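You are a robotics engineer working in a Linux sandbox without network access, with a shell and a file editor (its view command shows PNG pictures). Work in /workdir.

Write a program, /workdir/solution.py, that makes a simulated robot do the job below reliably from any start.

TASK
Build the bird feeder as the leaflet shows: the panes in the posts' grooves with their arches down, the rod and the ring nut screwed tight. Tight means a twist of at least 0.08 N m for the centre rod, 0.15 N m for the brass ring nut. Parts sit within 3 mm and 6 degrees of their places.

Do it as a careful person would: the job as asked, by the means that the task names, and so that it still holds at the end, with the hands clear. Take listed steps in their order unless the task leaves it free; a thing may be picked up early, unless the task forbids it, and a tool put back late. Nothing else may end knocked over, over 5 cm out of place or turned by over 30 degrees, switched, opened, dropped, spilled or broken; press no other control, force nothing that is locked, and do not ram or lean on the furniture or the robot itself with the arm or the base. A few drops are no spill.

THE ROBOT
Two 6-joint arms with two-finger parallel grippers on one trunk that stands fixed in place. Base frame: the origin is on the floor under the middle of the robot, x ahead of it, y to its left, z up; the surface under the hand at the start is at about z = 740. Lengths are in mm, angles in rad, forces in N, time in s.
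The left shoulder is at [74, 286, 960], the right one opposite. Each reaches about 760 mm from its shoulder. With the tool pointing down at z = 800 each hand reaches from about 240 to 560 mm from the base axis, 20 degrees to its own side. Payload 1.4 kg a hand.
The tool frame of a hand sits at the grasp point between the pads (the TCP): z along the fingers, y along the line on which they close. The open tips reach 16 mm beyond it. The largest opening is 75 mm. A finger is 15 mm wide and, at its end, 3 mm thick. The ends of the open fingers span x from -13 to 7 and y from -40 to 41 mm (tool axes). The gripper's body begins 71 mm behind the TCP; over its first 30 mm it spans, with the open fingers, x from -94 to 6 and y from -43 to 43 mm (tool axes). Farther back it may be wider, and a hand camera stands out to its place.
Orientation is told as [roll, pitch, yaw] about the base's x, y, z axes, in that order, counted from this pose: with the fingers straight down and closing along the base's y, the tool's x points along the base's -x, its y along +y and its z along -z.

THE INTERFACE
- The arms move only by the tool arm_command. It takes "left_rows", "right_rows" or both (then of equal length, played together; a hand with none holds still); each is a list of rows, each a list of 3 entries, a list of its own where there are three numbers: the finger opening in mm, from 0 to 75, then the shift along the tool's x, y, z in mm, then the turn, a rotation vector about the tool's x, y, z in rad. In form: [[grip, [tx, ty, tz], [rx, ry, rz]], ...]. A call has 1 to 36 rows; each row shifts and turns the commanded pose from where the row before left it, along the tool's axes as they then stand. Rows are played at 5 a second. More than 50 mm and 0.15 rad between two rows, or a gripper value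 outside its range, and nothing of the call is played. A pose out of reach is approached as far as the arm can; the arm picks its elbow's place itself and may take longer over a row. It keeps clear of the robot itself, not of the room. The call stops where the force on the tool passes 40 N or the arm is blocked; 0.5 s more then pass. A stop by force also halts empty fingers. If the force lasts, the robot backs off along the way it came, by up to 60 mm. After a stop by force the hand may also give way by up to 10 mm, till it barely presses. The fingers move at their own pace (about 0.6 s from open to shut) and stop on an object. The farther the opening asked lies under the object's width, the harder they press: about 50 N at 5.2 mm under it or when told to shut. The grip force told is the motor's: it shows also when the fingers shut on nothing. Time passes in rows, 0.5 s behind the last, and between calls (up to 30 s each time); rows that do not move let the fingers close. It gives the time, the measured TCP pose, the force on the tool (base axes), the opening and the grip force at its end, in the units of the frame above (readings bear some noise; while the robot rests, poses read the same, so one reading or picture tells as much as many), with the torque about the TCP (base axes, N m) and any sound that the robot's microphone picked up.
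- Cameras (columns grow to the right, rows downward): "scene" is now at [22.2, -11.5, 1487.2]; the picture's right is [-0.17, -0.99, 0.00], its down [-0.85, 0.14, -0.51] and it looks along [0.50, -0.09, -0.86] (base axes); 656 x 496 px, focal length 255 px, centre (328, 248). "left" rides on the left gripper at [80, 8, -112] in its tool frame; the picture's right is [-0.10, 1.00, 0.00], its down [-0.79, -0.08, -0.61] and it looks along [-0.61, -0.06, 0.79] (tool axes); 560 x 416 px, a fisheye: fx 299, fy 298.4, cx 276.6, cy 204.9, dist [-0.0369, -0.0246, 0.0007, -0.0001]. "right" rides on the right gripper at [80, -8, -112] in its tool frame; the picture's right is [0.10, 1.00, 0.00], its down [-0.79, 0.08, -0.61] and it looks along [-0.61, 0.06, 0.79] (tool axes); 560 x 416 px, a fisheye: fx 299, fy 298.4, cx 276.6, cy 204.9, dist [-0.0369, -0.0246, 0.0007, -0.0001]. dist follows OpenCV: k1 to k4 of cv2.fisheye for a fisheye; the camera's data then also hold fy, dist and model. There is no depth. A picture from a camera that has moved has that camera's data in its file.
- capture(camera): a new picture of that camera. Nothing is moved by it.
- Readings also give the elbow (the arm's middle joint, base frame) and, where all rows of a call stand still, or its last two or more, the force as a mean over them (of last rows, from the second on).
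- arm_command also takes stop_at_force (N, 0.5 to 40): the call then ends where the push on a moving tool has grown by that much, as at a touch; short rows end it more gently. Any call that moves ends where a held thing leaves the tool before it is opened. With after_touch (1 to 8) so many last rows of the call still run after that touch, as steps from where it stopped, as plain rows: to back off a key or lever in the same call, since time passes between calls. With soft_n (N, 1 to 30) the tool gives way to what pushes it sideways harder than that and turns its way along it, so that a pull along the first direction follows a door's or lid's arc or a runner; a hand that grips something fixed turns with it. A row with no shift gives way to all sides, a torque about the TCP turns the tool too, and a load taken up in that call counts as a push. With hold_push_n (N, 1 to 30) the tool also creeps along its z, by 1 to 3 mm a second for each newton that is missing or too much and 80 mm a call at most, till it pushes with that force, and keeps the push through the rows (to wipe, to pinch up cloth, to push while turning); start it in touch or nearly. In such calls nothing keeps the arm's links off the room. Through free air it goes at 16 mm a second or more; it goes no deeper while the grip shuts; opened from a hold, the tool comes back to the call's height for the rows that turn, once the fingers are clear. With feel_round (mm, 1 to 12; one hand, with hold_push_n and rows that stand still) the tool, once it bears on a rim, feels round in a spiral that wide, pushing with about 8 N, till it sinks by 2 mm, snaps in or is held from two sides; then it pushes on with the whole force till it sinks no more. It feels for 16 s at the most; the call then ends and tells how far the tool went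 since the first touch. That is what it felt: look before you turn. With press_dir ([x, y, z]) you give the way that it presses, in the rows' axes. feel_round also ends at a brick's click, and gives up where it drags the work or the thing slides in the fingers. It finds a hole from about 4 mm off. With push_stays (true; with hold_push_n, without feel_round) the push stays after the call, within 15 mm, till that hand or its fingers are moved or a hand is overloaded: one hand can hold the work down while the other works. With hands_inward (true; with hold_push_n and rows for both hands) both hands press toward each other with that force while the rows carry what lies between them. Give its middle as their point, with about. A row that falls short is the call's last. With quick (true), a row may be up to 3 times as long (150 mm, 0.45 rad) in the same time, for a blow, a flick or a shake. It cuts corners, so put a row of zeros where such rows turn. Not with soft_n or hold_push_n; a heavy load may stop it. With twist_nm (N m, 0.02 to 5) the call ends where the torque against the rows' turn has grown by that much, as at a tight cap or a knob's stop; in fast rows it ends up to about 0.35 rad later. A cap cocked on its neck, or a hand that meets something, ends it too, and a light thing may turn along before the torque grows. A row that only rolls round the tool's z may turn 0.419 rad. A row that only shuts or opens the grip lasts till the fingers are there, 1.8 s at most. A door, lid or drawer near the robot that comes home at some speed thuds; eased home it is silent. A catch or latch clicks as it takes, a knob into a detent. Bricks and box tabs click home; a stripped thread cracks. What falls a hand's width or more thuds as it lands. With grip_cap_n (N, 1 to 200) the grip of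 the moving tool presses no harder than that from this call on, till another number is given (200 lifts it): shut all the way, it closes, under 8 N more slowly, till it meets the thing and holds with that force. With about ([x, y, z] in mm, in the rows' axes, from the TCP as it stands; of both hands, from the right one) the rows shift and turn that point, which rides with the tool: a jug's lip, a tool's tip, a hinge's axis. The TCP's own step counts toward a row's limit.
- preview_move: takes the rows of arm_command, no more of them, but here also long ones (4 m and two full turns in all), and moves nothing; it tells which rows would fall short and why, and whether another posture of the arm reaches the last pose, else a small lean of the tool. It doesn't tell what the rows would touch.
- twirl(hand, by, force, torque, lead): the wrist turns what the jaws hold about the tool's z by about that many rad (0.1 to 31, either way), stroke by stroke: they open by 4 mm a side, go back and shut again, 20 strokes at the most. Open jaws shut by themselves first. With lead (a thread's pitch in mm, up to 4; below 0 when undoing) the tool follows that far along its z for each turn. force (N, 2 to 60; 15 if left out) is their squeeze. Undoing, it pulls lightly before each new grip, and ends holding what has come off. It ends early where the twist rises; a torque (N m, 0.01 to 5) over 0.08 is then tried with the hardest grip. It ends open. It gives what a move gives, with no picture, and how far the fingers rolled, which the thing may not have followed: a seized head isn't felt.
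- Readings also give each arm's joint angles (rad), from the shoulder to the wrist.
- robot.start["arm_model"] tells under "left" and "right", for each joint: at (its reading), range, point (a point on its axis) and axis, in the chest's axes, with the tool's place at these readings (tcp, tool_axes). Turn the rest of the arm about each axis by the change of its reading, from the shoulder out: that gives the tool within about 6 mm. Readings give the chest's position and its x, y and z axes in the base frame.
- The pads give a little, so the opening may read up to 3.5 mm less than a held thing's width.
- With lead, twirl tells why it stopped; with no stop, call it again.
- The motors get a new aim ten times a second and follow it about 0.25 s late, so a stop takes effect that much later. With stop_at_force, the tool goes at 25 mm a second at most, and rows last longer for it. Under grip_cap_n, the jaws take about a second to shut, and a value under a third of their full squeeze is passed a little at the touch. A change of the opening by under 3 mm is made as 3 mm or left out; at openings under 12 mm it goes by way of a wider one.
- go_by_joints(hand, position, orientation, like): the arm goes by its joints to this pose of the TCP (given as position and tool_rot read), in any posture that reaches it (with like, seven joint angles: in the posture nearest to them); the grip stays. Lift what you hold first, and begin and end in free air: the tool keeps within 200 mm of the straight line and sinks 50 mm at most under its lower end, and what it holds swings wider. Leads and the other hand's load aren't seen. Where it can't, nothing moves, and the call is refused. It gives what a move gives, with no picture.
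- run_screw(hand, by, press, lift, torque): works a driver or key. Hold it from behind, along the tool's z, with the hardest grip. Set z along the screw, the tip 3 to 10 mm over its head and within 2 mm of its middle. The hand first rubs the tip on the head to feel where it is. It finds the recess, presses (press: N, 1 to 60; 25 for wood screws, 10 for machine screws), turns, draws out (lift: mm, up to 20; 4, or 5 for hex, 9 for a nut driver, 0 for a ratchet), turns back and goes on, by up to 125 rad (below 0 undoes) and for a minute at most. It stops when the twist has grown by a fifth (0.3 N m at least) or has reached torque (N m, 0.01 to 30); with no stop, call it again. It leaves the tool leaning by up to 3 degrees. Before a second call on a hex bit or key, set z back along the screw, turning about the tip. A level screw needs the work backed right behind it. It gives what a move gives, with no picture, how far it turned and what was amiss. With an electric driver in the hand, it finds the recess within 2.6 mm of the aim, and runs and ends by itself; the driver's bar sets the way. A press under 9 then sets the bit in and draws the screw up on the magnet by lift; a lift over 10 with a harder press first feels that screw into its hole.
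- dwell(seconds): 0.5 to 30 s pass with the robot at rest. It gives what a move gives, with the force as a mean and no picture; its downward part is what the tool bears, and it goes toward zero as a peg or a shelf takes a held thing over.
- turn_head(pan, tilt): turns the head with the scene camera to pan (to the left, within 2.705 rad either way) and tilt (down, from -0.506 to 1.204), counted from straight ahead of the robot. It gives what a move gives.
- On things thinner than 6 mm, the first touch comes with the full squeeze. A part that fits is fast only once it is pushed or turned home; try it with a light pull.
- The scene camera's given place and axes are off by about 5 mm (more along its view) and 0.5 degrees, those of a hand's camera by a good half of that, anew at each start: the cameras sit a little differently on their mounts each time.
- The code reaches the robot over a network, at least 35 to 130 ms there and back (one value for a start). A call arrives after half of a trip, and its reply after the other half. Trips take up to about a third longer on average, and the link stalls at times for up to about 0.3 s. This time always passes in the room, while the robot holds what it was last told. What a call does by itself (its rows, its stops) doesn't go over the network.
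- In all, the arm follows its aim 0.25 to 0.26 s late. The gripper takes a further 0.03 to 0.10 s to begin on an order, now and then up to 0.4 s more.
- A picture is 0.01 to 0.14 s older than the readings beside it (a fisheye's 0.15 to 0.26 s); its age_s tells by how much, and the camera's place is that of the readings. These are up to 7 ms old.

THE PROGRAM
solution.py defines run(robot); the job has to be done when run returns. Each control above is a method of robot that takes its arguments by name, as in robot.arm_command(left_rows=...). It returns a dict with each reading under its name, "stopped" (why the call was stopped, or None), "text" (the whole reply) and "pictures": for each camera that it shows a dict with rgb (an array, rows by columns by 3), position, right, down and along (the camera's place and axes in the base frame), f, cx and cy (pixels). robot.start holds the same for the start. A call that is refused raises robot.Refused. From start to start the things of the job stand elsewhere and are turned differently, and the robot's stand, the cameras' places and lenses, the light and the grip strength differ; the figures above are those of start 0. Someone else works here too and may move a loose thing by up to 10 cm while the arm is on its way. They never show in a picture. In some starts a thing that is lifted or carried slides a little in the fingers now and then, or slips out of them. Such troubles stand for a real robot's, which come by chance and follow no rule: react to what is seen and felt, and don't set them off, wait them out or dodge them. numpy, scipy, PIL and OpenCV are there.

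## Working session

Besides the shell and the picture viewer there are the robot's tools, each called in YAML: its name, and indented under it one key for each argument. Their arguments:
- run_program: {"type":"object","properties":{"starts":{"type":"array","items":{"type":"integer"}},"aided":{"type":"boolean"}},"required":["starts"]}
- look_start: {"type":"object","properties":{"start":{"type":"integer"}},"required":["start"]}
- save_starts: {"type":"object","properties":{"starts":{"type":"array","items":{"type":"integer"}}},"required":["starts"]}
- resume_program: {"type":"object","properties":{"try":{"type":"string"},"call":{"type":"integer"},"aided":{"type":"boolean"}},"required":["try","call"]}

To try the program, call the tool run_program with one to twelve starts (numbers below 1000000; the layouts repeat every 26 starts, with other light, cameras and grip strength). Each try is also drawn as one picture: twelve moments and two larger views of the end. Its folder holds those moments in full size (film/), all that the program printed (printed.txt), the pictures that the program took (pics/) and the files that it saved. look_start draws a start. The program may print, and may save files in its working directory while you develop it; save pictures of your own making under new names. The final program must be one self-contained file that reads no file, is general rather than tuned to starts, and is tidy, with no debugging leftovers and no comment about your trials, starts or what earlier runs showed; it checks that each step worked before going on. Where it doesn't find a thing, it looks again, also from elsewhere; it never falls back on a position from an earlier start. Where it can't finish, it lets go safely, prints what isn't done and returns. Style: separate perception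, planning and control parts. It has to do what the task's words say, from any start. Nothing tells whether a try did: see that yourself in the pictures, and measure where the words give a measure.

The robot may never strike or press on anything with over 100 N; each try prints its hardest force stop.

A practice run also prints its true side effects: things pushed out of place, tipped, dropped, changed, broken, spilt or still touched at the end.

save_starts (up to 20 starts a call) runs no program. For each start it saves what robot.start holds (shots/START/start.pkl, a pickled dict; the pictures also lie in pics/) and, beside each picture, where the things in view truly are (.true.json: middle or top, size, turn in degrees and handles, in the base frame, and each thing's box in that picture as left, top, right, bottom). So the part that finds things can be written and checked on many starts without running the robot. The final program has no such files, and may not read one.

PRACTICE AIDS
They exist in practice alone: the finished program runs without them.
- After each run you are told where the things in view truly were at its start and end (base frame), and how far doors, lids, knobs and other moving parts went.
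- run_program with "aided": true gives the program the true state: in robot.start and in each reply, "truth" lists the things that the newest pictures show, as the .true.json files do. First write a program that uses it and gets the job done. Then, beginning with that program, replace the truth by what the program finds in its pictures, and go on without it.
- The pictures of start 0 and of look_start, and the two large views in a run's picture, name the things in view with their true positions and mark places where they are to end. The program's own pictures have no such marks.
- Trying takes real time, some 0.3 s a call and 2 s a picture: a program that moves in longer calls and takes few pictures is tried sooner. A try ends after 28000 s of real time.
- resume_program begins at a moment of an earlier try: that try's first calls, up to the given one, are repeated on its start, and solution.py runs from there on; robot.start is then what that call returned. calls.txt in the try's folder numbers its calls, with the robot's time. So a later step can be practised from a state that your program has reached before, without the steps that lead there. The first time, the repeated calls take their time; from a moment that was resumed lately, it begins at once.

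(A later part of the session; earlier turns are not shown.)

```bash
cd /workdir && cat src/d_vision.py src/e_arm.py
```

```text
# ======================================================================================================================
# Perception: pictures, edges and the fitting of poses
# ======================================================================================================================

class Node:
    """A pose that hangs on a parent's; with a shape it is a thing that can be seen and hit."""

    def __init__(self, t, parent=None, shape=None, name=""):
        self.t, self.parent, self.shape, self.name = t, parent, shape, name

    def world(self):
        return self.t if self.parent is None else self.parent.world() @ self.t

    def hangs_on(self, other):
        return self is other or (self.parent is not None and self.parent.hangs_on(other))


def relative(node, reference):
    """A node's pose in the frame of another, or of the room."""
    return node.world() if reference is None else inv(reference.world()) @ node.world()


def camera_pose(picture):
    u, _, vt = np.linalg.svd(np.stack([picture["right"], picture["down"], picture["along"]], 1))
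    return pose(picture["position"], u @ vt)


class View:
    """One picture and the camera's node (x right, y down, z along)."""

    def __init__(self, picture, node):
        self.node = node
        self.rgb = picture["rgb"].astype(np.float32)
        self.focal = vec(picture["f"], picture.get("fy", picture["f"]))
        self.centre = vec(picture["cx"], picture["cy"])
        self.dist = np.array(picture["dist"], float) if picture.get("model") == "fisheye" else None
        self.size = np.array(self.rgb.shape[1::-1])

    def _stretch(self, angle):
        a2, k = angle * angle, self.dist
        return 1 + a2 * (k[0] + a2 * (k[1] + a2 * (k[2] + a2 * k[3])))

    def pixels(self, c):
        """Where points, given in the camera's axes, show."""
        if self.dist is None:
            return c[..., :2] / np.maximum(c[..., 2:], 1e-3) * self.focal + self.centre
        r = np.hypot(c[..., :1], c[..., 1:2]) + 1e-9
        angle = np.minimum(np.arctan2(r, c[..., 2:]), 1.4)
        return c[..., :2] * (angle * self._stretch(angle) / r) * self.focal + self.centre

    def project(self, points):
        return self.pixels(carry(inv(self.node.world()), points))

    def rays(self, pixels):
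        xy = (np.asarray(pixels, float) - self.centre) / self.focal
        depth = np.ones_like(xy[..., :1])
        if self.dist is not None:
            r = np.linalg.norm(xy, axis=-1, keepdims=True) + 1e-9
            angle = r
            for _ in range(10):
                angle = r / self._stretch(angle)
            xy, depth = xy * np.sin(angle) / r, np.cos(angle)
        return unit(np.concatenate([xy, depth], -1)) @ self.node.world()[:3, :3].T

    def eye(self):
        return self.node.world()[:3, 3]

    def on_level(self, pixels, z):
        rays, eye = self.rays(pixels), self.eye()
        return eye + rays * (z - eye[2]) / np.minimum(rays[..., 2:], -1e-3)

    def inside(self, pixels, margin=4):
        within = ((pixels > margin) & (pixels < self.size - 1 - margin)).all(-1)
        if self.dist is not None:
            within &= np.linalg.norm((pixels - self.centre) / self.focal, axis=-1) < 0.9
        return within

    def sample(self, pixels):
        return cv2.remap(self.rgb, pixels.astype(np.float32), None, cv2.INTER_LINEAR, borderMode=cv2.BORDER_REPLICATE)


def likeness(rgb, colour):
    """A value that is higher on a thing of this colour than on what may lie behind it."""
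    r, g, b = np.moveaxis(np.log(rgb + 12.0), -1, 0)
    if colour in ("wood", "copper"):
        return r - b
    if colour == "red":
        return 2 * (r - g)
    if colour == "green":
        return 2 * g - r - b - np.abs(r - b) * 0.5
    if colour == "glass":
        return 2 * (g - r) - 2 * np.maximum(b - g, 0)
    if colour in ("yellow", "brass"):
        return (r + g) / 2 - b
    if colour == "blue":
        return b - r
    return -(r + g + b) / 3


class Trace:
    """The visible edge points of one thing in one view, and the edges that the picture has near them."""

    def __init__(self, view, thing, others):
        self.view, self.thing = view, thing
        t, eye = thing.world(), view.eye()
        points, along, outward, off, kind = thing.shape.outline(carry(inv(t), eye))
        world = carry(t, points)
        pixels = view.project(world)
        tangent = view.project(world + along @ t[:3, :3].T) - pixels
        out = view.project(world + outward @ t[:3, :3].T) - pixels
        normal = unit(tangent[:, ::-1] * (1, -1))
        normal *= np.where((normal * out).sum(1) < 0, -1, 1)[:, None]
        scale = view.focal[0] / np.linalg.norm(world - eye, axis=1)
        keep = view.inside(pixels) & (np.linalg.norm(tangent, axis=1) > 0.25 * scale)
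        lifted = world + unit(eye - world) * 1.2 + off @ t[:3, :3].T
        for other in others:
            back = inv(other.world())
            if keep.any() and in_front(other.shape, carry(back, eye), carry(back, lifted[keep])):
                swell = 0.0 if other is thing else 1.0
                keep[keep] = ~other.shape.hides(carry(back, eye), carry(back, lifted[keep]), swell)
        self.points, self.kind, self.normal, self.pixels = points[keep], kind[keep], normal[keep], pixels[keep]
        self.found, self.strength = self.pixels.copy(), np.zeros(len(self.points))

    def responses(self, reach):
        """How much each place on each point's normal, in half pixels, looks like that point's edge."""
        s = np.arange(-2 * reach - 6, 2 * reach + 7) / 2
        rgb = self.view.sample(self.pixels[:, None] + s[None, :, None] * self.normal[:, None])
        change = rgb[:, 4:-8] - rgb[:, 8:-4]
        contrast = np.sqrt((change ** 2).mean(2))
        like = likeness(rgb, self.thing.shape.colour)
        agrees = np.clip((like[:, 2:-10] - like[:, 10:-2]) / 0.2, 0, 1)
        lit = change[..., 0] if self.thing.shape.colour == "wood" else change.mean(2)
        kind = self.kind[:, None]
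        slope = np.where(kind <= BRINK, np.maximum(lit, 0), contrast)
        return s[6:-6], slope, slope / (slope + 15) * np.where(kind == SKIN, agrees, 1)

    def search(self, reach):
        if not len(self.points):
            return
        s, slope, score = self.responses(reach)
        peak = (slope[:, 1:-1] >= slope[:, :-2]) & (slope[:, 1:-1] > slope[:, 2:]) & (slope[:, 1:-1] > 5)
        score = score[:, 1:-1] * peak
        best = (score * np.exp(-0.7 * (s[1:-1] / reach) ** 2)).argmax(1)
        rows = np.arange(len(best))
        a, b, c = (slope[rows, best + k] for k in range(3))
        at = s[best + 1] + np.clip(0.25 * (a - c) / np.minimum(a - 2 * b + c, -1e-6), -0.25, 0.25)
        self.found = self.pixels + at[:, None] * self.normal
        self.strength = np.where(score[rows, best] > 0.2, score[rows, best], 0)

    def misfit(self):
        now = self.view.project(carry(self.thing.world(), self.points))
        return ((self.found - now) * self.normal).sum(1)

    def share(self, tolerance=1.0):
        """The share of the visible edge points that have an edge at their place."""
        return float(((np.abs(self.misfit()) < tolerance) & (self.strength > 0)).sum()) / max(len(self.points), 1)

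    def gradient(self):
        """The world points and how their misfit falls as they move."""
        world = carry(self.thing.world(), self.points)
        moved = self.view.project(world[:, None] + np.vstack([np.zeros(3), 0.1 * np.eye(3)]))
        return world, ((moved[:, 1:] - moved[:, :1]) * self.normal[:, None]).sum(2) / 0.1


def in_front(shape, eye, points):
    """Whether a shape's bounding ball meets any line of sight."""
    sight = points - eye
    s = np.clip(sight @ (shape.middle - eye) / (sight ** 2).sum(1), 0, 1)
    return bool((np.linalg.norm(eye + s[:, None] * sight - shape.middle, axis=1) < shape.radius + 2).any())


class Belief:
    """What is known of a node's pose beforehand: its present value, with a spread along and round its own axes."""

    def __init__(self, node, spread):
        self.node, self.mean = node, node.t.copy()
        spread = np.asarray(spread, float)
        self.weight = np.diag(spread ** -2.0) if spread.ndim == 1 else np.linalg.inv(spread)
        self.covariance = np.linalg.inv(self.weight)


def adjust(traces, beliefs, tolerance, rounds=3):
    """Moves the believed nodes till the edge points lie on the edges found; gives the pictures' weight matrix."""
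    n = 6 * len(beliefs)
    for _ in range(rounds):
        seen, pull = np.zeros((n, n)), np.zeros(n)
        for trace in traces:
            if not len(trace.points):
                continue
            misfit, (world, gradient) = trace.misfit(), trace.gradient()
            weight = trace.strength * np.maximum(1 - (misfit / tolerance) ** 2, 0) ** 2 / max(0.3 * tolerance, 0.5) ** 2
            jacobian = np.zeros((len(misfit), n))
            for i, belief in enumerate(beliefs):
                sign = int(trace.thing.hangs_on(belief.node)) - int(trace.view.node.hangs_on(belief.node))
                if sign:
                    t = belief.node.world()
                    jacobian[:, 6 * i:6 * i + 3] = sign * gradient @ t[:3, :3]
                    jacobian[:, 6 * i + 3:6 * i + 6] = sign * cross(world - t[:3, 3], gradient) @ t[:3, :3]
            seen += jacobian.T @ (jacobian * weight[:, None])
            pull += jacobian.T @ (weight * misfit)
        total = seen.copy()
        for i, belief in enumerate(beliefs):
            part = slice(6 * i, 6 * i + 6)
            total[part, part] += belief.weight
            pull[part] -= belief.weight @ offset(belief.mean, belief.node.t)
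        covariance = np.linalg.inv(total)
        for i, belief in enumerate(beliefs):
            part = slice(6 * i, 6 * i + 6)
            belief.node.t = belief.node.t @ step((covariance @ pull)[part])
            belief.covariance = covariance[part, part]
    return seen


def fit(pairs, beliefs, others, reaches=(6, 4, 2)):
    """Fits the believed nodes to the (view, thing) pairs, searching ever nearer; gives the traces and their weight."""
    for reach in reaches:
        traces = [Trace(view, thing, others) for view, thing in pairs]
        for trace in traces:
            trace.search(reach)
        adjust(traces, beliefs, 1.2 * reach, 2)
        seen = adjust(traces, beliefs, max(0.6 * reach, 1.3), 2)
    return traces, seen


def best_slide(traces, reach, turns=(0.0,)):
    """The slide and turn in the picture that lay the traces best on edges: (score, slide, turn, pivot)."""
    traces = [trace for trace in traces if len(trace.points)]
    pixels = np.vstack([trace.pixels for trace in traces])
    normal = np.vstack([trace.normal for trace in traces])
    pivot = pixels.mean(0)
    lever = ((pixels - pivot)[:, ::-1] * (-1, 1) * normal).sum(1)
    wide = int(1.42 * reach + np.abs(lever).max() * max(turns) + 2)
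    score = np.vstack([trace.responses(wide)[2] for trace in traces]).astype(np.float32)
    score = cv2.blur(cv2.dilate(score, np.ones((1, 3), np.uint8)), (5, 1))
    slides = np.array(list(itertools.product(np.arange(-reach, reach + 0.1, max(1.0, reach / 14)), repeat=2)))
    rows = np.arange(0, len(pixels), len(pixels) // 300 + 1)
    best = (-1.0, None, 0.0, pivot)
    for angle in turns:
        at = np.rint(2 * (slides @ normal[rows].T + angle * lever[rows] + wide)).astype(int)
        total = score[rows, at].mean(1) * (1 - 0.1 * (slides ** 2).sum(1) / reach ** 2)
        if total.max() > best[0]:
            best = (float(total.max()), slides[total.argmax()], angle, pivot)
    return best


def slide_into_place(view, things, beliefs, others, reach, turns=(0.0,)):
    """A first, coarse fit: moves the believed nodes so that the things slide onto the edges that suit them best."""
    traces = [Trace(view, thing, others) for thing in things]
    if sum(len(trace.points) for trace in traces) < 8:
        return 0.0
    score, slide, angle, pivot = best_slide(traces, reach, turns)
    for trace in traces:
        trace.found = trace.pixels + slide + angle * (trace.pixels - pivot)[:, ::-1] * (-1, 1)
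        trace.strength[:] = 100.0
    adjust(traces, beliefs, 4.0 * reach + 20)
    return score


# ======================================================================================================================
# Perception: the arms, and the joint estimate of their errors and of the things' places
# ======================================================================================================================

class Arm:
    """An arm as a chain of nodes. Its readings follow the nominal chain, its true pose the calibrated one."""

    OFFSET, RISE, UPPER, FORE, WRIST, TOOL = 20.0, 41.0, 264.0, vec(-60, 0, 245), 74.0, vec(43.9, 0, 166.4)
    STIFFNESS = vec(80, 80, 80, 11, 10, 10)
    MOST_BEND = 2.7

    def __init__(self, name, start):
        model = start["arm_model"][name]
        self.name, self.side = name, 1 if name == "left" else -1
        self.real = [i for i, (low, high) in enumerate(model["range"]) if high > low]
        self.low, self.high = np.array(model["range"])[self.real].T
        self.high[2] = self.MOST_BEND
        self.foot = np.add(model["point"][0], start["chest position"])
        self.axes = np.array([-self.side * Z, Y, Y, Y, -self.side * X, Y])
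        flange = turn(X * self.side * PI / 2) @ pose(self.TOOL)
        self.nominal = [pose(self.foot), shift(self.OFFSET, 0, self.RISE), pose(Z * self.UPPER), pose(self.FORE),
                        pose(Z * self.WRIST), pose(), flange]
        limbs = {1: limb_shape(((0, 0, 0), (0, 0, self.UPPER + 20), 42)),
                 2: limb_shape(((-55, 0, -10), self.FORE, 36)),
                 3: limb_shape(((0, -36, 0), (0, 36, 0), 32), ((-92, 0, self.WRIST), (-30, 0, self.WRIST), 30),
                               ((-30, 0, 0), (-55, 0, 50), 26))}
        self.links, self.joints, parent = [], [], None
        for i in range(6):
            self.links.append(Node(self.nominal[i], parent))
            parent = Node(pose(), self.links[-1], limbs.get(i), "arm")
            self.joints.append(parent)
        self.tool = Node(flange, parent, gripper_shape(), "gripper")
        self.fingers = [Node(pose(), self.tool, finger_shape(side), "finger") for side in (1, -1)]
        self.case = Node(pose(), self.tool, camera_shape(self.side), "camera")
        self.body = [self.joints[i] for i in limbs] + [self.tool, self.case] + self.fingers
        self.q, self.gap, self.held = np.zeros(6), 0.0, None
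        self.read(start)
        self.camera = Node(inv(self.reading) @ camera_pose(start["pictures"][name]), self.tool)

    def read(self, reply):
        self.q = np.array(reply[self.name + "_joint angles"])[self.real]
        self.gap = float(reply[self.name + "_finger_gap"])
        self.reading = self.forward(self.q, nominal=True)
        for joint, axis, angle in zip(self.joints, self.axes, self.q):
            joint.t = turn(axis * angle)
        for finger, side in zip(self.fingers, (1, -1)):
            finger.t = shift(0, side * self.gap / 2, 0)

    def frames(self, q, nominal=False):
        """The six joints' frames and the tool's, for any array of postures."""
        q = np.asarray(q, float)
        links = self.nominal if nominal else [node.t for node in self.links + [self.tool]]
        frames, t = [], np.eye(4)
        for i, axis in enumerate(self.axes):
            k = np.zeros((4, 4))
            k[:3, :3] = cross(axis, np.eye(3)).T
            angle = q[..., i, None, None]
            t = t @ links[i] @ (np.eye(4) + np.sin(angle) * k + (1 - np.cos(angle)) * (k @ k))
            frames.append(t)
        return frames + [t @ links[6]]

    def forward(self, q, nominal=False):
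        return self.frames(q, nominal)[6]

    def jacobian(self, q):
        """How the TCP shifts and the tool turns, in the base's axes, for each joint."""
        frames = self.frames(q)
        axes = np.array([t[:3, :3] @ axis for t, axis in zip(frames, self.axes)])
        return np.vstack([cross(axes, frames[6][:3, 3] - np.array(frames)[:6, :3, 3]).T, axes.T])

    def _solve(self, t):
        """The nominal chain's postures for an array of tool poses; out of reach, the elbow is straight."""
        wrist = t[..., :3, 3] - t[..., :3, :3] @ self.TOOL - self.foot
        yaw = np.arctan2(wrist[..., 1], wrist[..., 0])
        c, s = np.cos(yaw)[..., None], np.sin(yaw)[..., None]
        ahead, aside, up = c * t[..., 0, :3] + s * t[..., 1, :3], c * t[..., 1, :3] - s * t[..., 0, :3], t[..., 2, :3]
        swing = np.arccos(np.clip(-self.side * aside[..., 2], -1, 1))
        pitch = (np.arctan2(ahead[..., 2], up[..., 2]) + PI / 2) % (2 * PI) - PI / 2
        c, s = np.cos(pitch), np.sin(pitch)
        roll = np.arctan2(-(ahead[..., 0] * s + up[..., 0] * c) * np.cos(swing)
                          - self.side * aside[..., 0] * np.sin(swing), ahead[..., 0] * c - up[..., 0] * s)
        u = np.hypot(wrist[..., 0], wrist[..., 1]) - self.OFFSET - self.WRIST * s
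        v = wrist[..., 2] - self.RISE - self.WRIST * c
        fore = norm(self.FORE)
        bend = np.arccos(np.clip((u * u + v * v - self.UPPER ** 2 - fore ** 2) / (2 * self.UPPER * fore), -1, 1))
        shoulder = np.arctan2(u, v) - np.arctan2(fore * np.sin(bend), self.UPPER + fore * np.cos(bend))
        elbow = bend + math.atan2(-self.FORE[0], self.FORE[2])
        return np.stack([-self.side * yaw, shoulder, elbow, pitch - shoulder - elbow, swing, roll], -1)

    def inverse(self, t, rounds=4):
        """The postures that truly bring the tool to an array of poses, and how far each keeps from the limits."""
        t = np.asarray(t, float)
        aim = t
        for _ in range(rounds):
            q = self._solve(aim)
            error = inv_all(self.forward(q)) @ t
            aim = self.forward(q, nominal=True) @ error
        q = self._solve(aim)
        return q, self.room(q)

    def room(self, q):
        """How far postures keep from the joints' limits and from a straight elbow."""
        straight = math.atan2(-self.FORE[0], self.FORE[2]) + 0.15
        return np.minimum(np.minimum(q - self.low, self.high - q).min(-1), (q[..., 2] - straight) / 2)


class Estimate:
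    """The covariance of the errors of all uncertain nodes: links, camera mounts and things."""

    def __init__(self):
        self.slots, self.covariance = {}, np.zeros((0, 0))

    def doubt(self, node, spread, afresh=False, axes=None):
        """Adds uncertainty to a node: a spread along and round its own axes, or those of a pose in its frame."""
        if node not in self.slots:
            self.slots[node] = slice(len(self.covariance), len(self.covariance) + 6)
            self.covariance = np.pad(self.covariance, (0, 6))
        slot = self.slots[node]
        if afresh:
            self.covariance[slot] = self.covariance[:, slot] = 0
        root = (np.eye(6) if axes is None else adjoint(axes)) * spread
        self.covariance[slot, slot] += root @ root.T

    def fade(self, node, mean, keep, spread):
        """Lets a node's error, which is drawn anew from place to place, relax toward its mean."""
        slot = self.slots[node]
        node.t = between(mean, node.t, keep)
        self.covariance[slot] *= keep
        self.covariance[:, slot] *= keep
        self.doubt(node, np.multiply(spread, math.sqrt(1 - keep ** 2)))

    def _columns(self, node, reference):
        """How the errors move a node, in its own axes, as seen from a reference (None for the room)."""
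        back, columns = inv(node.world()), np.zeros((6, len(self.covariance)))
        for sign, link in ((1, node), (-1, reference)):
            while link is not None:
                if link in self.slots:
                    columns[:, self.slots[link]] += sign * adjoint(back @ link.world())
                link = link.parent
        return columns

    def spread(self, node, reference=None):
        columns = self._columns(node, reference)
        return columns @ self.covariance @ columns.T

    def learn(self, node, reference, before, change, after):
        """Takes in that a node's pose, seen from a reference, went from a covariance to another by some change."""
        goal = relative(node, reference) @ step(change)
        columns = self._columns(node, reference)
        gain = self.covariance @ columns.T @ np.linalg.inv(before)
        errors = gain @ change
        goal = goal @ step(columns @ errors - change)
        for _ in range(2):
            for each, slot in self.slots.items():
                each.t = each.t @ step(errors[slot])
            errors = gain @ offset(relative(node, reference), goal)
        self.covariance -= gain @ (before - after) @ gain.T
        self.covariance = (self.covariance + self.covariance.T) / 2

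    def tell(self, node, reference, t, spread):
        """Takes in that a node has pose t in a reference's frame, with a spread along and round its own axes."""
        before = self.spread(node, reference) + 1e-9 * np.eye(6)
        gain = before @ np.linalg.inv(before + np.diag(np.square(spread)))
        self.learn(node, reference, before, gain @ offset(relative(node, reference), t), before - gain @ before)

    def rehang(self, node, parent):
        """Hangs a node on another parent, where it is now."""
        slot, columns = self.slots[node], self._columns(node, parent)
        rows = columns @ self.covariance
        self.covariance[slot], self.covariance[:, slot] = rows, rows.T
        self.covariance[slot, slot] = rows @ columns.T
        node.t, node.parent = relative(node, parent), parent
```

```bash
cd /workdir && cat src/f_world.py src/g_find.py src/j_grasp.py src/m_drive.py
```

```text
class World:
    """The robot and the things as far as they are known, and how pictures improve on that."""

    SLACK = vec(0.15, 0.15, 0.15, 0.001, 0.001, 0.001)
    PLAY = vec(0.45, 0.45, 0.45, 0.0015, 0.0015, 0.0015)

    def __init__(self, start):
        self.estimate, self.things, self.zones = Estimate(), [], []
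        self.left, self.right = self.arms = [Arm(name, start) for name in ("left", "right")]
        self.plate = Node(pose(), None, plate_shape(), "plate")
        self.head = Node(camera_pose(start["pictures"]["scene"]))
        self.head_camera = Node(pose(), self.head)
        self.estimate.doubt(self.head_camera, (5, 5, 8, 0.009, 0.009, 0.009))
        for arm in self.arms:
            for i, (link, axis) in enumerate(zip(arm.links, arm.axes)):
                turns = (0.003 if i else 0.013) + 0.03 * np.abs(axis)
                self.estimate.doubt(link, np.r_[(0.5, 0.5, 0.5) if i else (6, 4, 2), turns])
            self.estimate.doubt(arm.tool, self.PLAY)
            self.estimate.doubt(arm.camera, (2.2, 2.2, 2.2, 0.004, 0.004, 0.004))

    def read(self, reply):
        for arm in self.arms:
            before = arm.q
            arm.read(reply)
            moved = np.abs(arm.q - before).max()
            if moved > 0.003:
                self.estimate.fade(arm.tool, arm.nominal[6], 0.85 * math.exp(-moved / 0.4), self.PLAY)

    def view(self, name, picture):
        if name == "scene":
            self.head.t = camera_pose(picture)
            return View(picture, self.head_camera)
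        return View(picture, (self.left if name == "left" else self.right).camera)

    def solids(self):
        return self.things + [self.plate] + self.left.body + self.right.body

    def blinds(self):
        """All that may hide a thing from a camera."""
        return [node for node in self.solids() if node.name != "camera"]

    def try_fit(self, views, thing):
        """Fits a thing in some views, within what is known of it: (share of edges found, surprise, the fit's result)."""
        estimate, others = self.estimate, self.blinds()
        camera = views[0].node
        before = estimate.spread(thing, camera) + np.diag(self.SLACK ** 2)
        belief = Belief(thing, before)
        reach, twist = pixel_doubt(views[0], thing, before)
        if reach > 4:
            turns = np.linspace(-twist, twist, 2 * int(twist / 0.03) + 1) if twist > 0.03 else (0.0,)
            slide_into_place(views[0], [thing], [belief], others, min(round(reach), 36), turns)
        traces, _ = fit([(view, thing) for view in views], [belief], others, (7, 5, 3, 2) if reach > 8 else (4, 3, 2))
        count = sum(len(trace.points) for trace in traces)
        share = sum(trace.share() * len(trace.points) for trace in traces) / (count + 6)
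        change = offset(belief.mean, thing.t)
        thing.t = belief.mean
        return share, change @ belief.weight @ change, (thing, camera, before, change, belief.covariance)

    def measure(self, view, thing, least=0.5):
        """Improves the estimate by a thing's edges in a view; tells whether the thing was seen where it should be."""
        share, surprise, result = self.try_fit([view], thing)
        if share < least or surprise > 40:
            return False
        self.estimate.learn(*result)
        return True


def pixel_doubt(view, thing, covariance):
    """How far, in pixels, a thing may show from where it is expected, and how far turned."""
    t, middle = thing.world(), thing.shape.middle
    sight = carry(inv(t), view.eye()) - middle
    moves = adjoint(pose(-middle))
    covariance = moves @ covariance @ moves.T
    across = np.eye(3) - np.outer(unit(sight), unit(sight))
    slide = math.sqrt(np.linalg.eigvalsh(across @ covariance[:3, :3] @ across)[-1])
    twist = math.sqrt(unit(sight) @ covariance[3:, 3:] @ unit(sight))
    return 3 * slide * view.focal[0] / norm(sight), min(3 * twist, 0.3)


# ======================================================================================================================
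# Perception: finding things by colour and silhouette
# ======================================================================================================================

# For each colour: the range of hue (degrees), of saturation, and of brightness against the table's.
COLOURS = {"red": (-47, -10, 0.27, 9, -9, 9), "copper": (-52, -20, 0.35, 9, -9, 9), "wood": (-71, -47, 0.22, 9, -9, 9),
           "yellow": (-100, -70, 0.5, 9, -9, 9), "brass": (-105, -66, 0.25, 9, -9, 9),
           "green": (-178, -120, 0.17, 9, -9, 0.1), "glass": (-195, -110, 0.12, 9, 0.08, 9),
           "blue": (-240, -205, 0.36, 9, -9, 0), "table": (-245, -195, 0.13, 0.33, -0.8, 0.3),
           "steel": (-270, 90, 0, 0.11, -0.6, 9), "paper": (-270, 90, 0, 0.14, 0.15, 9)}


class Ground:
    """A view laid out on the table's plane, in square cells: which of them are in sight, and their colours."""

    def __init__(self, view, low, high, cell, robot):
        self.low, self.cell, self.eye = np.asarray(low, float), cell, view.eye()
        x, y = np.meshgrid(np.arange(low[0], high[0], cell), np.arange(low[1], high[1], cell))
        self.points = np.stack([x, y, np.full_like(x, TABLE)], -1)
        pixels = view.project(self.points)
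        self.seen = view.inside(pixels, 2)
        coarse = self.points[::3, ::3]
        hidden = np.zeros(coarse.shape[:2], np.uint8)
        for node in robot:
            back = inv(node.world())
            swell = 15.0 if node.name == "arm" else 0.5 + 0.012 * norm(carry(back, self.eye))
            eye, points = carry(back, self.eye), carry(back, coarse.reshape(-1, 3))
            if in_front(node.shape, eye, points):
                hidden |= node.shape.hides(eye, points, swell).reshape(hidden.shape)
        hidden = cv2.dilate(np.kron(hidden, np.ones((3, 3), np.uint8)), np.ones((3, 3), np.uint8))
        self.seen &= hidden[:x.shape[0], :x.shape[1]] == 0
        r, g, b = np.moveaxis(np.log(view.sample(pixels) + 8), -1, 0)
        tones, usual = np.stack([r - g, b - g, g], -1), vec(-0.17, 0.13, 5.0)
        table = self.seen & (np.abs(tones - usual) < (0.13, 0.11, 0.4)).all(-1)
        if table.sum() > 0.1 * self.seen.sum() + 50:
            tones += usual - np.median(tones[table], 0)
        self.hue = (np.degrees(np.arctan2(tones[..., 1], tones[..., 0])) + 270) % 360 - 270
        self.saturation, self.light = np.hypot(tones[..., 0], tones[..., 1]), tones[..., 2] - usual[2]

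    def mask(self, colour):
        mask = self.seen.copy()
        for values, (low, high) in zip((self.hue, self.saturation, self.light), np.reshape(COLOURS[colour], (3, 2))):
            mask &= (values >= low) & (values <= high)
        return mask.astype(np.uint8)

    def _outlines(self, shape, t):
        """The convex outlines, in cells, that a shape's solids cover."""
        outlines = []
        for _, corners, _ in shape.solids:
            sight = carry(t, corners) - self.eye
            cast = self.eye[:2] + sight[:, :2] * (TABLE - self.eye[2]) / np.minimum(sight[:, 2:], -20)
            outlines.append(cv2.convexHull(((cast - self.low) / self.cell).astype(np.float32))[:, 0])
        return outlines

    @staticmethod
    def _paint(outlines, origin, size):
        image = np.zeros(size[::-1], np.uint8)
        for outline in outlines:
            cv2.fillConvexPoly(image, np.rint(8 * (outline - origin)).astype(np.int32), 1, cv2.LINE_8, 3)
        return image

    def cover(self, node, margin=3.0):
        """Takes the cells out of sight that a known thing covers."""
        covered = self._paint(self._outlines(node.shape, node.world()), 0, self.seen.shape[::-1])
        self.seen &= cv2.dilate(covered, disc(margin / self.cell)) == 0

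    def _match(self, mask, shape, t, reach):
        """The best overlap of a shape's silhouette with a mask, within reach of pose t: (score, pose)."""
        outlines = self._outlines(shape, t)
        ring = max(2, round(5 / self.cell))
        origin = np.floor(np.vstack(outlines).min(0)).astype(int) - ring
        size = np.ceil(np.vstack(outlines).max(0)).astype(int) + ring + 1 - origin
        if size.max() > 400:
            return 0.0, t
        inner = self._paint(outlines, origin, tuple(size))
        border = cv2.dilate(inner, disc(ring)) - inner
        reach = np.ceil(np.divide(reach, self.cell)).astype(int) * np.ones(2, int)
        move = np.c_[np.eye(2), reach - origin]
        colour, seen = (cv2.warpAffine(image, move, tuple(size + 2 * reach), flags=cv2.INTER_NEAREST)
                        for image in (mask, self.seen.view(np.uint8)))
        hit, spill, shown = (cv2.matchTemplate(image, kernel, cv2.TM_CCORR)
                             for image, kernel in ((colour, inner), (colour, border), (seen, inner)))
        score = hit / (0.6 * shown + 0.4 * inner.sum() + spill)
        row, column = np.unravel_index(score.argmax(), score.shape)
        return float(score.max()), shift(*(vec(column, row) - reach) * self.cell, 0) @ t

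    def locate(self, shape, rests):
        """The poses at which a shape best explains the patches of its colour: [(score, pose)], the best first.

        Each rest is a pose of the shape over the table's origin, and the turn after which it looks the same.
        """
        mask = self.mask(shape.colour)
        count, labels, boxes, _ = cv2.connectedComponentsWithStats(cv2.dilate(mask, disc(6 / self.cell)))
        least = 0.15 * ConvexHull(carry(rests[0][0], shape.solids[0][1])[:, :2]).volume / self.cell ** 2
        found = []
        for label in np.flatnonzero(np.bincount(labels[mask > 0], minlength=count) > max(least, 6)):
            middle = np.r_[self.low + (boxes[label, :2] + boxes[label, 2:4] / 2) * self.cell, TABLE]
            reach = boxes[label, 2:4] * self.cell / 2
            for rest, period in rests:
                height = carry(rest, shape.middle)[2]
                spot = middle + (self.eye - middle) * height / (self.eye[2] - TABLE) - carry(rest, shape.middle)
                pivot = spot + carry(rest, shape.middle)
                yaws = np.arange(0, period, 0.2) if period else [0]
                score, t = max((self._match(mask, shape, spun(pose(spot) @ rest, pivot, yaw), reach) for yaw in yaws),
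                               key=first)
                for yaws in ((-0.07, 0, 0.07), (-0.025, 0, 0.025)):
                    score, t = max((self._match(mask, shape, spun(t, carry(t, shape.middle), yaw), 12)
                                    for yaw in (yaws if period else [0])), key=first)
                found.append((score, t))
        return sorted(found, key=first, reverse=True)

    def table_sides(self):
        """Between which values of y the table lies."""
        band = (self.points[0, :, 0] > 200) & (self.points[0, :, 0] < 650)
        share = self.mask("table")[:, band].sum(1) / (self.seen[:, band].sum(1) + 10)
        on = np.flatnonzero(cv2.blur(share[:, None], (1, 5))[:, 0] > 0.3)
        return self.points[on[[0, -1]], 0, 1] if len(on) else self.points[[0, -1], 0, 1]

    def leaflet(self, sides):
        """The ends of the lower edge of the sheet that stands on the table, if there is one."""
        x, y = self.points[..., 0], self.points[..., 1]
        paper = self.mask("paper") & (x > 450) & (x < 900) & (y > sides[0] + 20) & (y < sides[1] - 20)
        paper = cv2.morphologyEx(paper, cv2.MORPH_CLOSE, disc(10 / self.cell))
        paper = cv2.morphologyEx(paper, cv2.MORPH_OPEN, disc(10 / self.cell))
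        _, labels, boxes, _ = cv2.connectedComponentsWithStats(paper)
        if len(boxes) < 2 or boxes[1:, 4].max() * self.cell ** 2 < 8000:
            return None
        sheet = self.points[labels == 1 + boxes[1:, 4].argmax()]
        foot = sheet[sheet[:, 0] < sheet[:, 0].min() + 60]
        return foot[:, 0].min(), foot[:, 1].min(), foot[:, 1].max()


def disc(radius):
    return cv2.getStructuringElement(cv2.MORPH_ELLIPSE, (2 * round(radius) + 1,) * 2)


def first(pair):
    return pair[0]


# ======================================================================================================================
# Planning: grasps
# ======================================================================================================================

BACK_OFF = 35.0


def strain(room):
    """The cost of a posture that keeps so far from the limits."""
    return np.where(room > 0.04, 0.06 / np.maximum(room, 0.04), np.inf)


def tightness(clearance):
    return np.where(clearance > 0, 1 / (1 + np.maximum(clearance, 0) / 2), np.inf)


def grasp_costs(arm, room, kind, tools, gaps, rise, t):
    """The cost of each tool pose for taking or leaving a thing at pose t, from where it is lifted by rise.

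    The hand has to come in along its z with the given gap, clear of the thing and of all else.
    """
    flat_tools, gaps = tools.reshape(-1, 4, 4), np.broadcast_to(gaps, tools.shape[:-2]).ravel()
    stages = [flat_tools, flat_tools @ shift(0, 0, -BACK_OFF), moved_by(flat_tools, rise * Z)]
    stages += [moved_by(flat_tools, height * Z) for height in np.arange(35, rise - 10, 35)]
    postures, margins = arm.inverse(stages, 1)
    costs = strain(margins.min(0))
    with_thing = Room(room.nodes + [Node(t, None, kind.shape)])
    for i, stage in enumerate(postures):
        rows = np.flatnonzero(np.isfinite(costs))
        if len(rows):
            cost = tightness((with_thing if i < 2 else room).clearance(arm, stage[rows], gaps[rows]))
            costs[rows] += cost if i == 0 else 0.3 * cost
    return costs.reshape(tools.shape[:-2])


# ======================================================================================================================
# Control: playing paths as rows
# ======================================================================================================================

class Driver:
    """Moves the arms along paths of postures and keeps track of what they were last told."""

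    SHAKE = np.outer([16, -13, 11, -9, 7, -6, 5, -4, 3, -2, 0], [1, 1, -1, 1, 1, 1]) / 1000
    DRAG = vec(3, 5, 2.4, 2.2, 1.5, 1) / 1000

    def __init__(self, robot, world):
        self.robot, self.world = robot, world
        self.aims = {arm: arm.q.copy() for arm in world.arms}
        self.grips = {arm: 75.0 for arm in world.arms}
        self.reply = robot.start

    def _rows(self, arm, postures):
        rows, before = [], self.aims[arm]
        for q in postures:
            for count in itertools.count(1):
                stops = np.linspace(before, q, count + 1)
                tools = arm.forward(stops, nominal=True)
                ways = np.array([offset(a, b) for a, b in zip(tools, tools[1:])])
                if (np.linalg.norm(ways.reshape(-1, 2, 3), axis=2) < (49.5, 0.149)).all():
                    break
            rows += [(stop, [self.grips[arm], way[:3].tolist(), way[3:].tolist()]) for stop, way in zip(stops[1:], ways)]
            before = q
        return rows

    def play(self, arm, postures, **options):
        """Plays postures, one to a row; raises Trouble if the arm was stopped or could not follow."""
        rows = self._rows(arm, postures)
        for begin in range(0, len(rows), 36):
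            stops, part = zip(*rows[begin:begin + 36])
            self.reply = self.robot.arm_command(**{arm.name + "_rows": list(part)}, **options)
            self.world.read(self.reply)
            self.aims[arm] = stops[-1]
            short = re.search("out of reach|would meet[^.\n]*", self.reply["text"])
            if self.reply["stopped"] or short:
                self.aims[arm] = arm.q.copy()
                raise Trouble("the %s arm stopped: %s" % (arm.name, self.reply["stopped"] or short.group()))

    def _finish(self, arm, postures, settle):
        """Plays a path and comes to rest; to settle, a dying shake frees the joints of their friction."""
        goal = postures[-1]
        self.play(arm, np.vstack([postures, goal + self.SHAKE if settle else [goal]]))
        if settle:
            self.aims[arm] = goal + 0.7 * (arm.q - goal)

    def go(self, arm, goal, settle=False, without=()):
        """Goes to a posture by a clear route."""
        room = room_for(self.world, arm, without)
        gap = arm.gap if arm.held else max(arm.gap, self.grips[arm])
        legs = plan_route(room, arm, self.aims[arm], goal, gap, load_of(arm))
        rows = [paced(arm, postures, np.clip(10 + 2.2 * clear, 12, 46)) for postures, clear in legs]
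        self._finish(arm, np.vstack(rows), settle)

    def glide(self, arm, goal, top=20.0, settle=False):
        """Takes the tool straight to a pose."""
        self._finish(arm, paced(arm, straight(arm, arm.forward(self.aims[arm]), goal), top), settle)

    def grip(self, arm, opening, force=200.0):
        self.grips[arm] = float(np.clip(opening, 0, 75))
        self.play(arm, [self.aims[arm]], grip_cap_n=force)

    def look(self, name):
        return self.world.view(name, self.robot.capture(camera=name)["pictures"][name])
```

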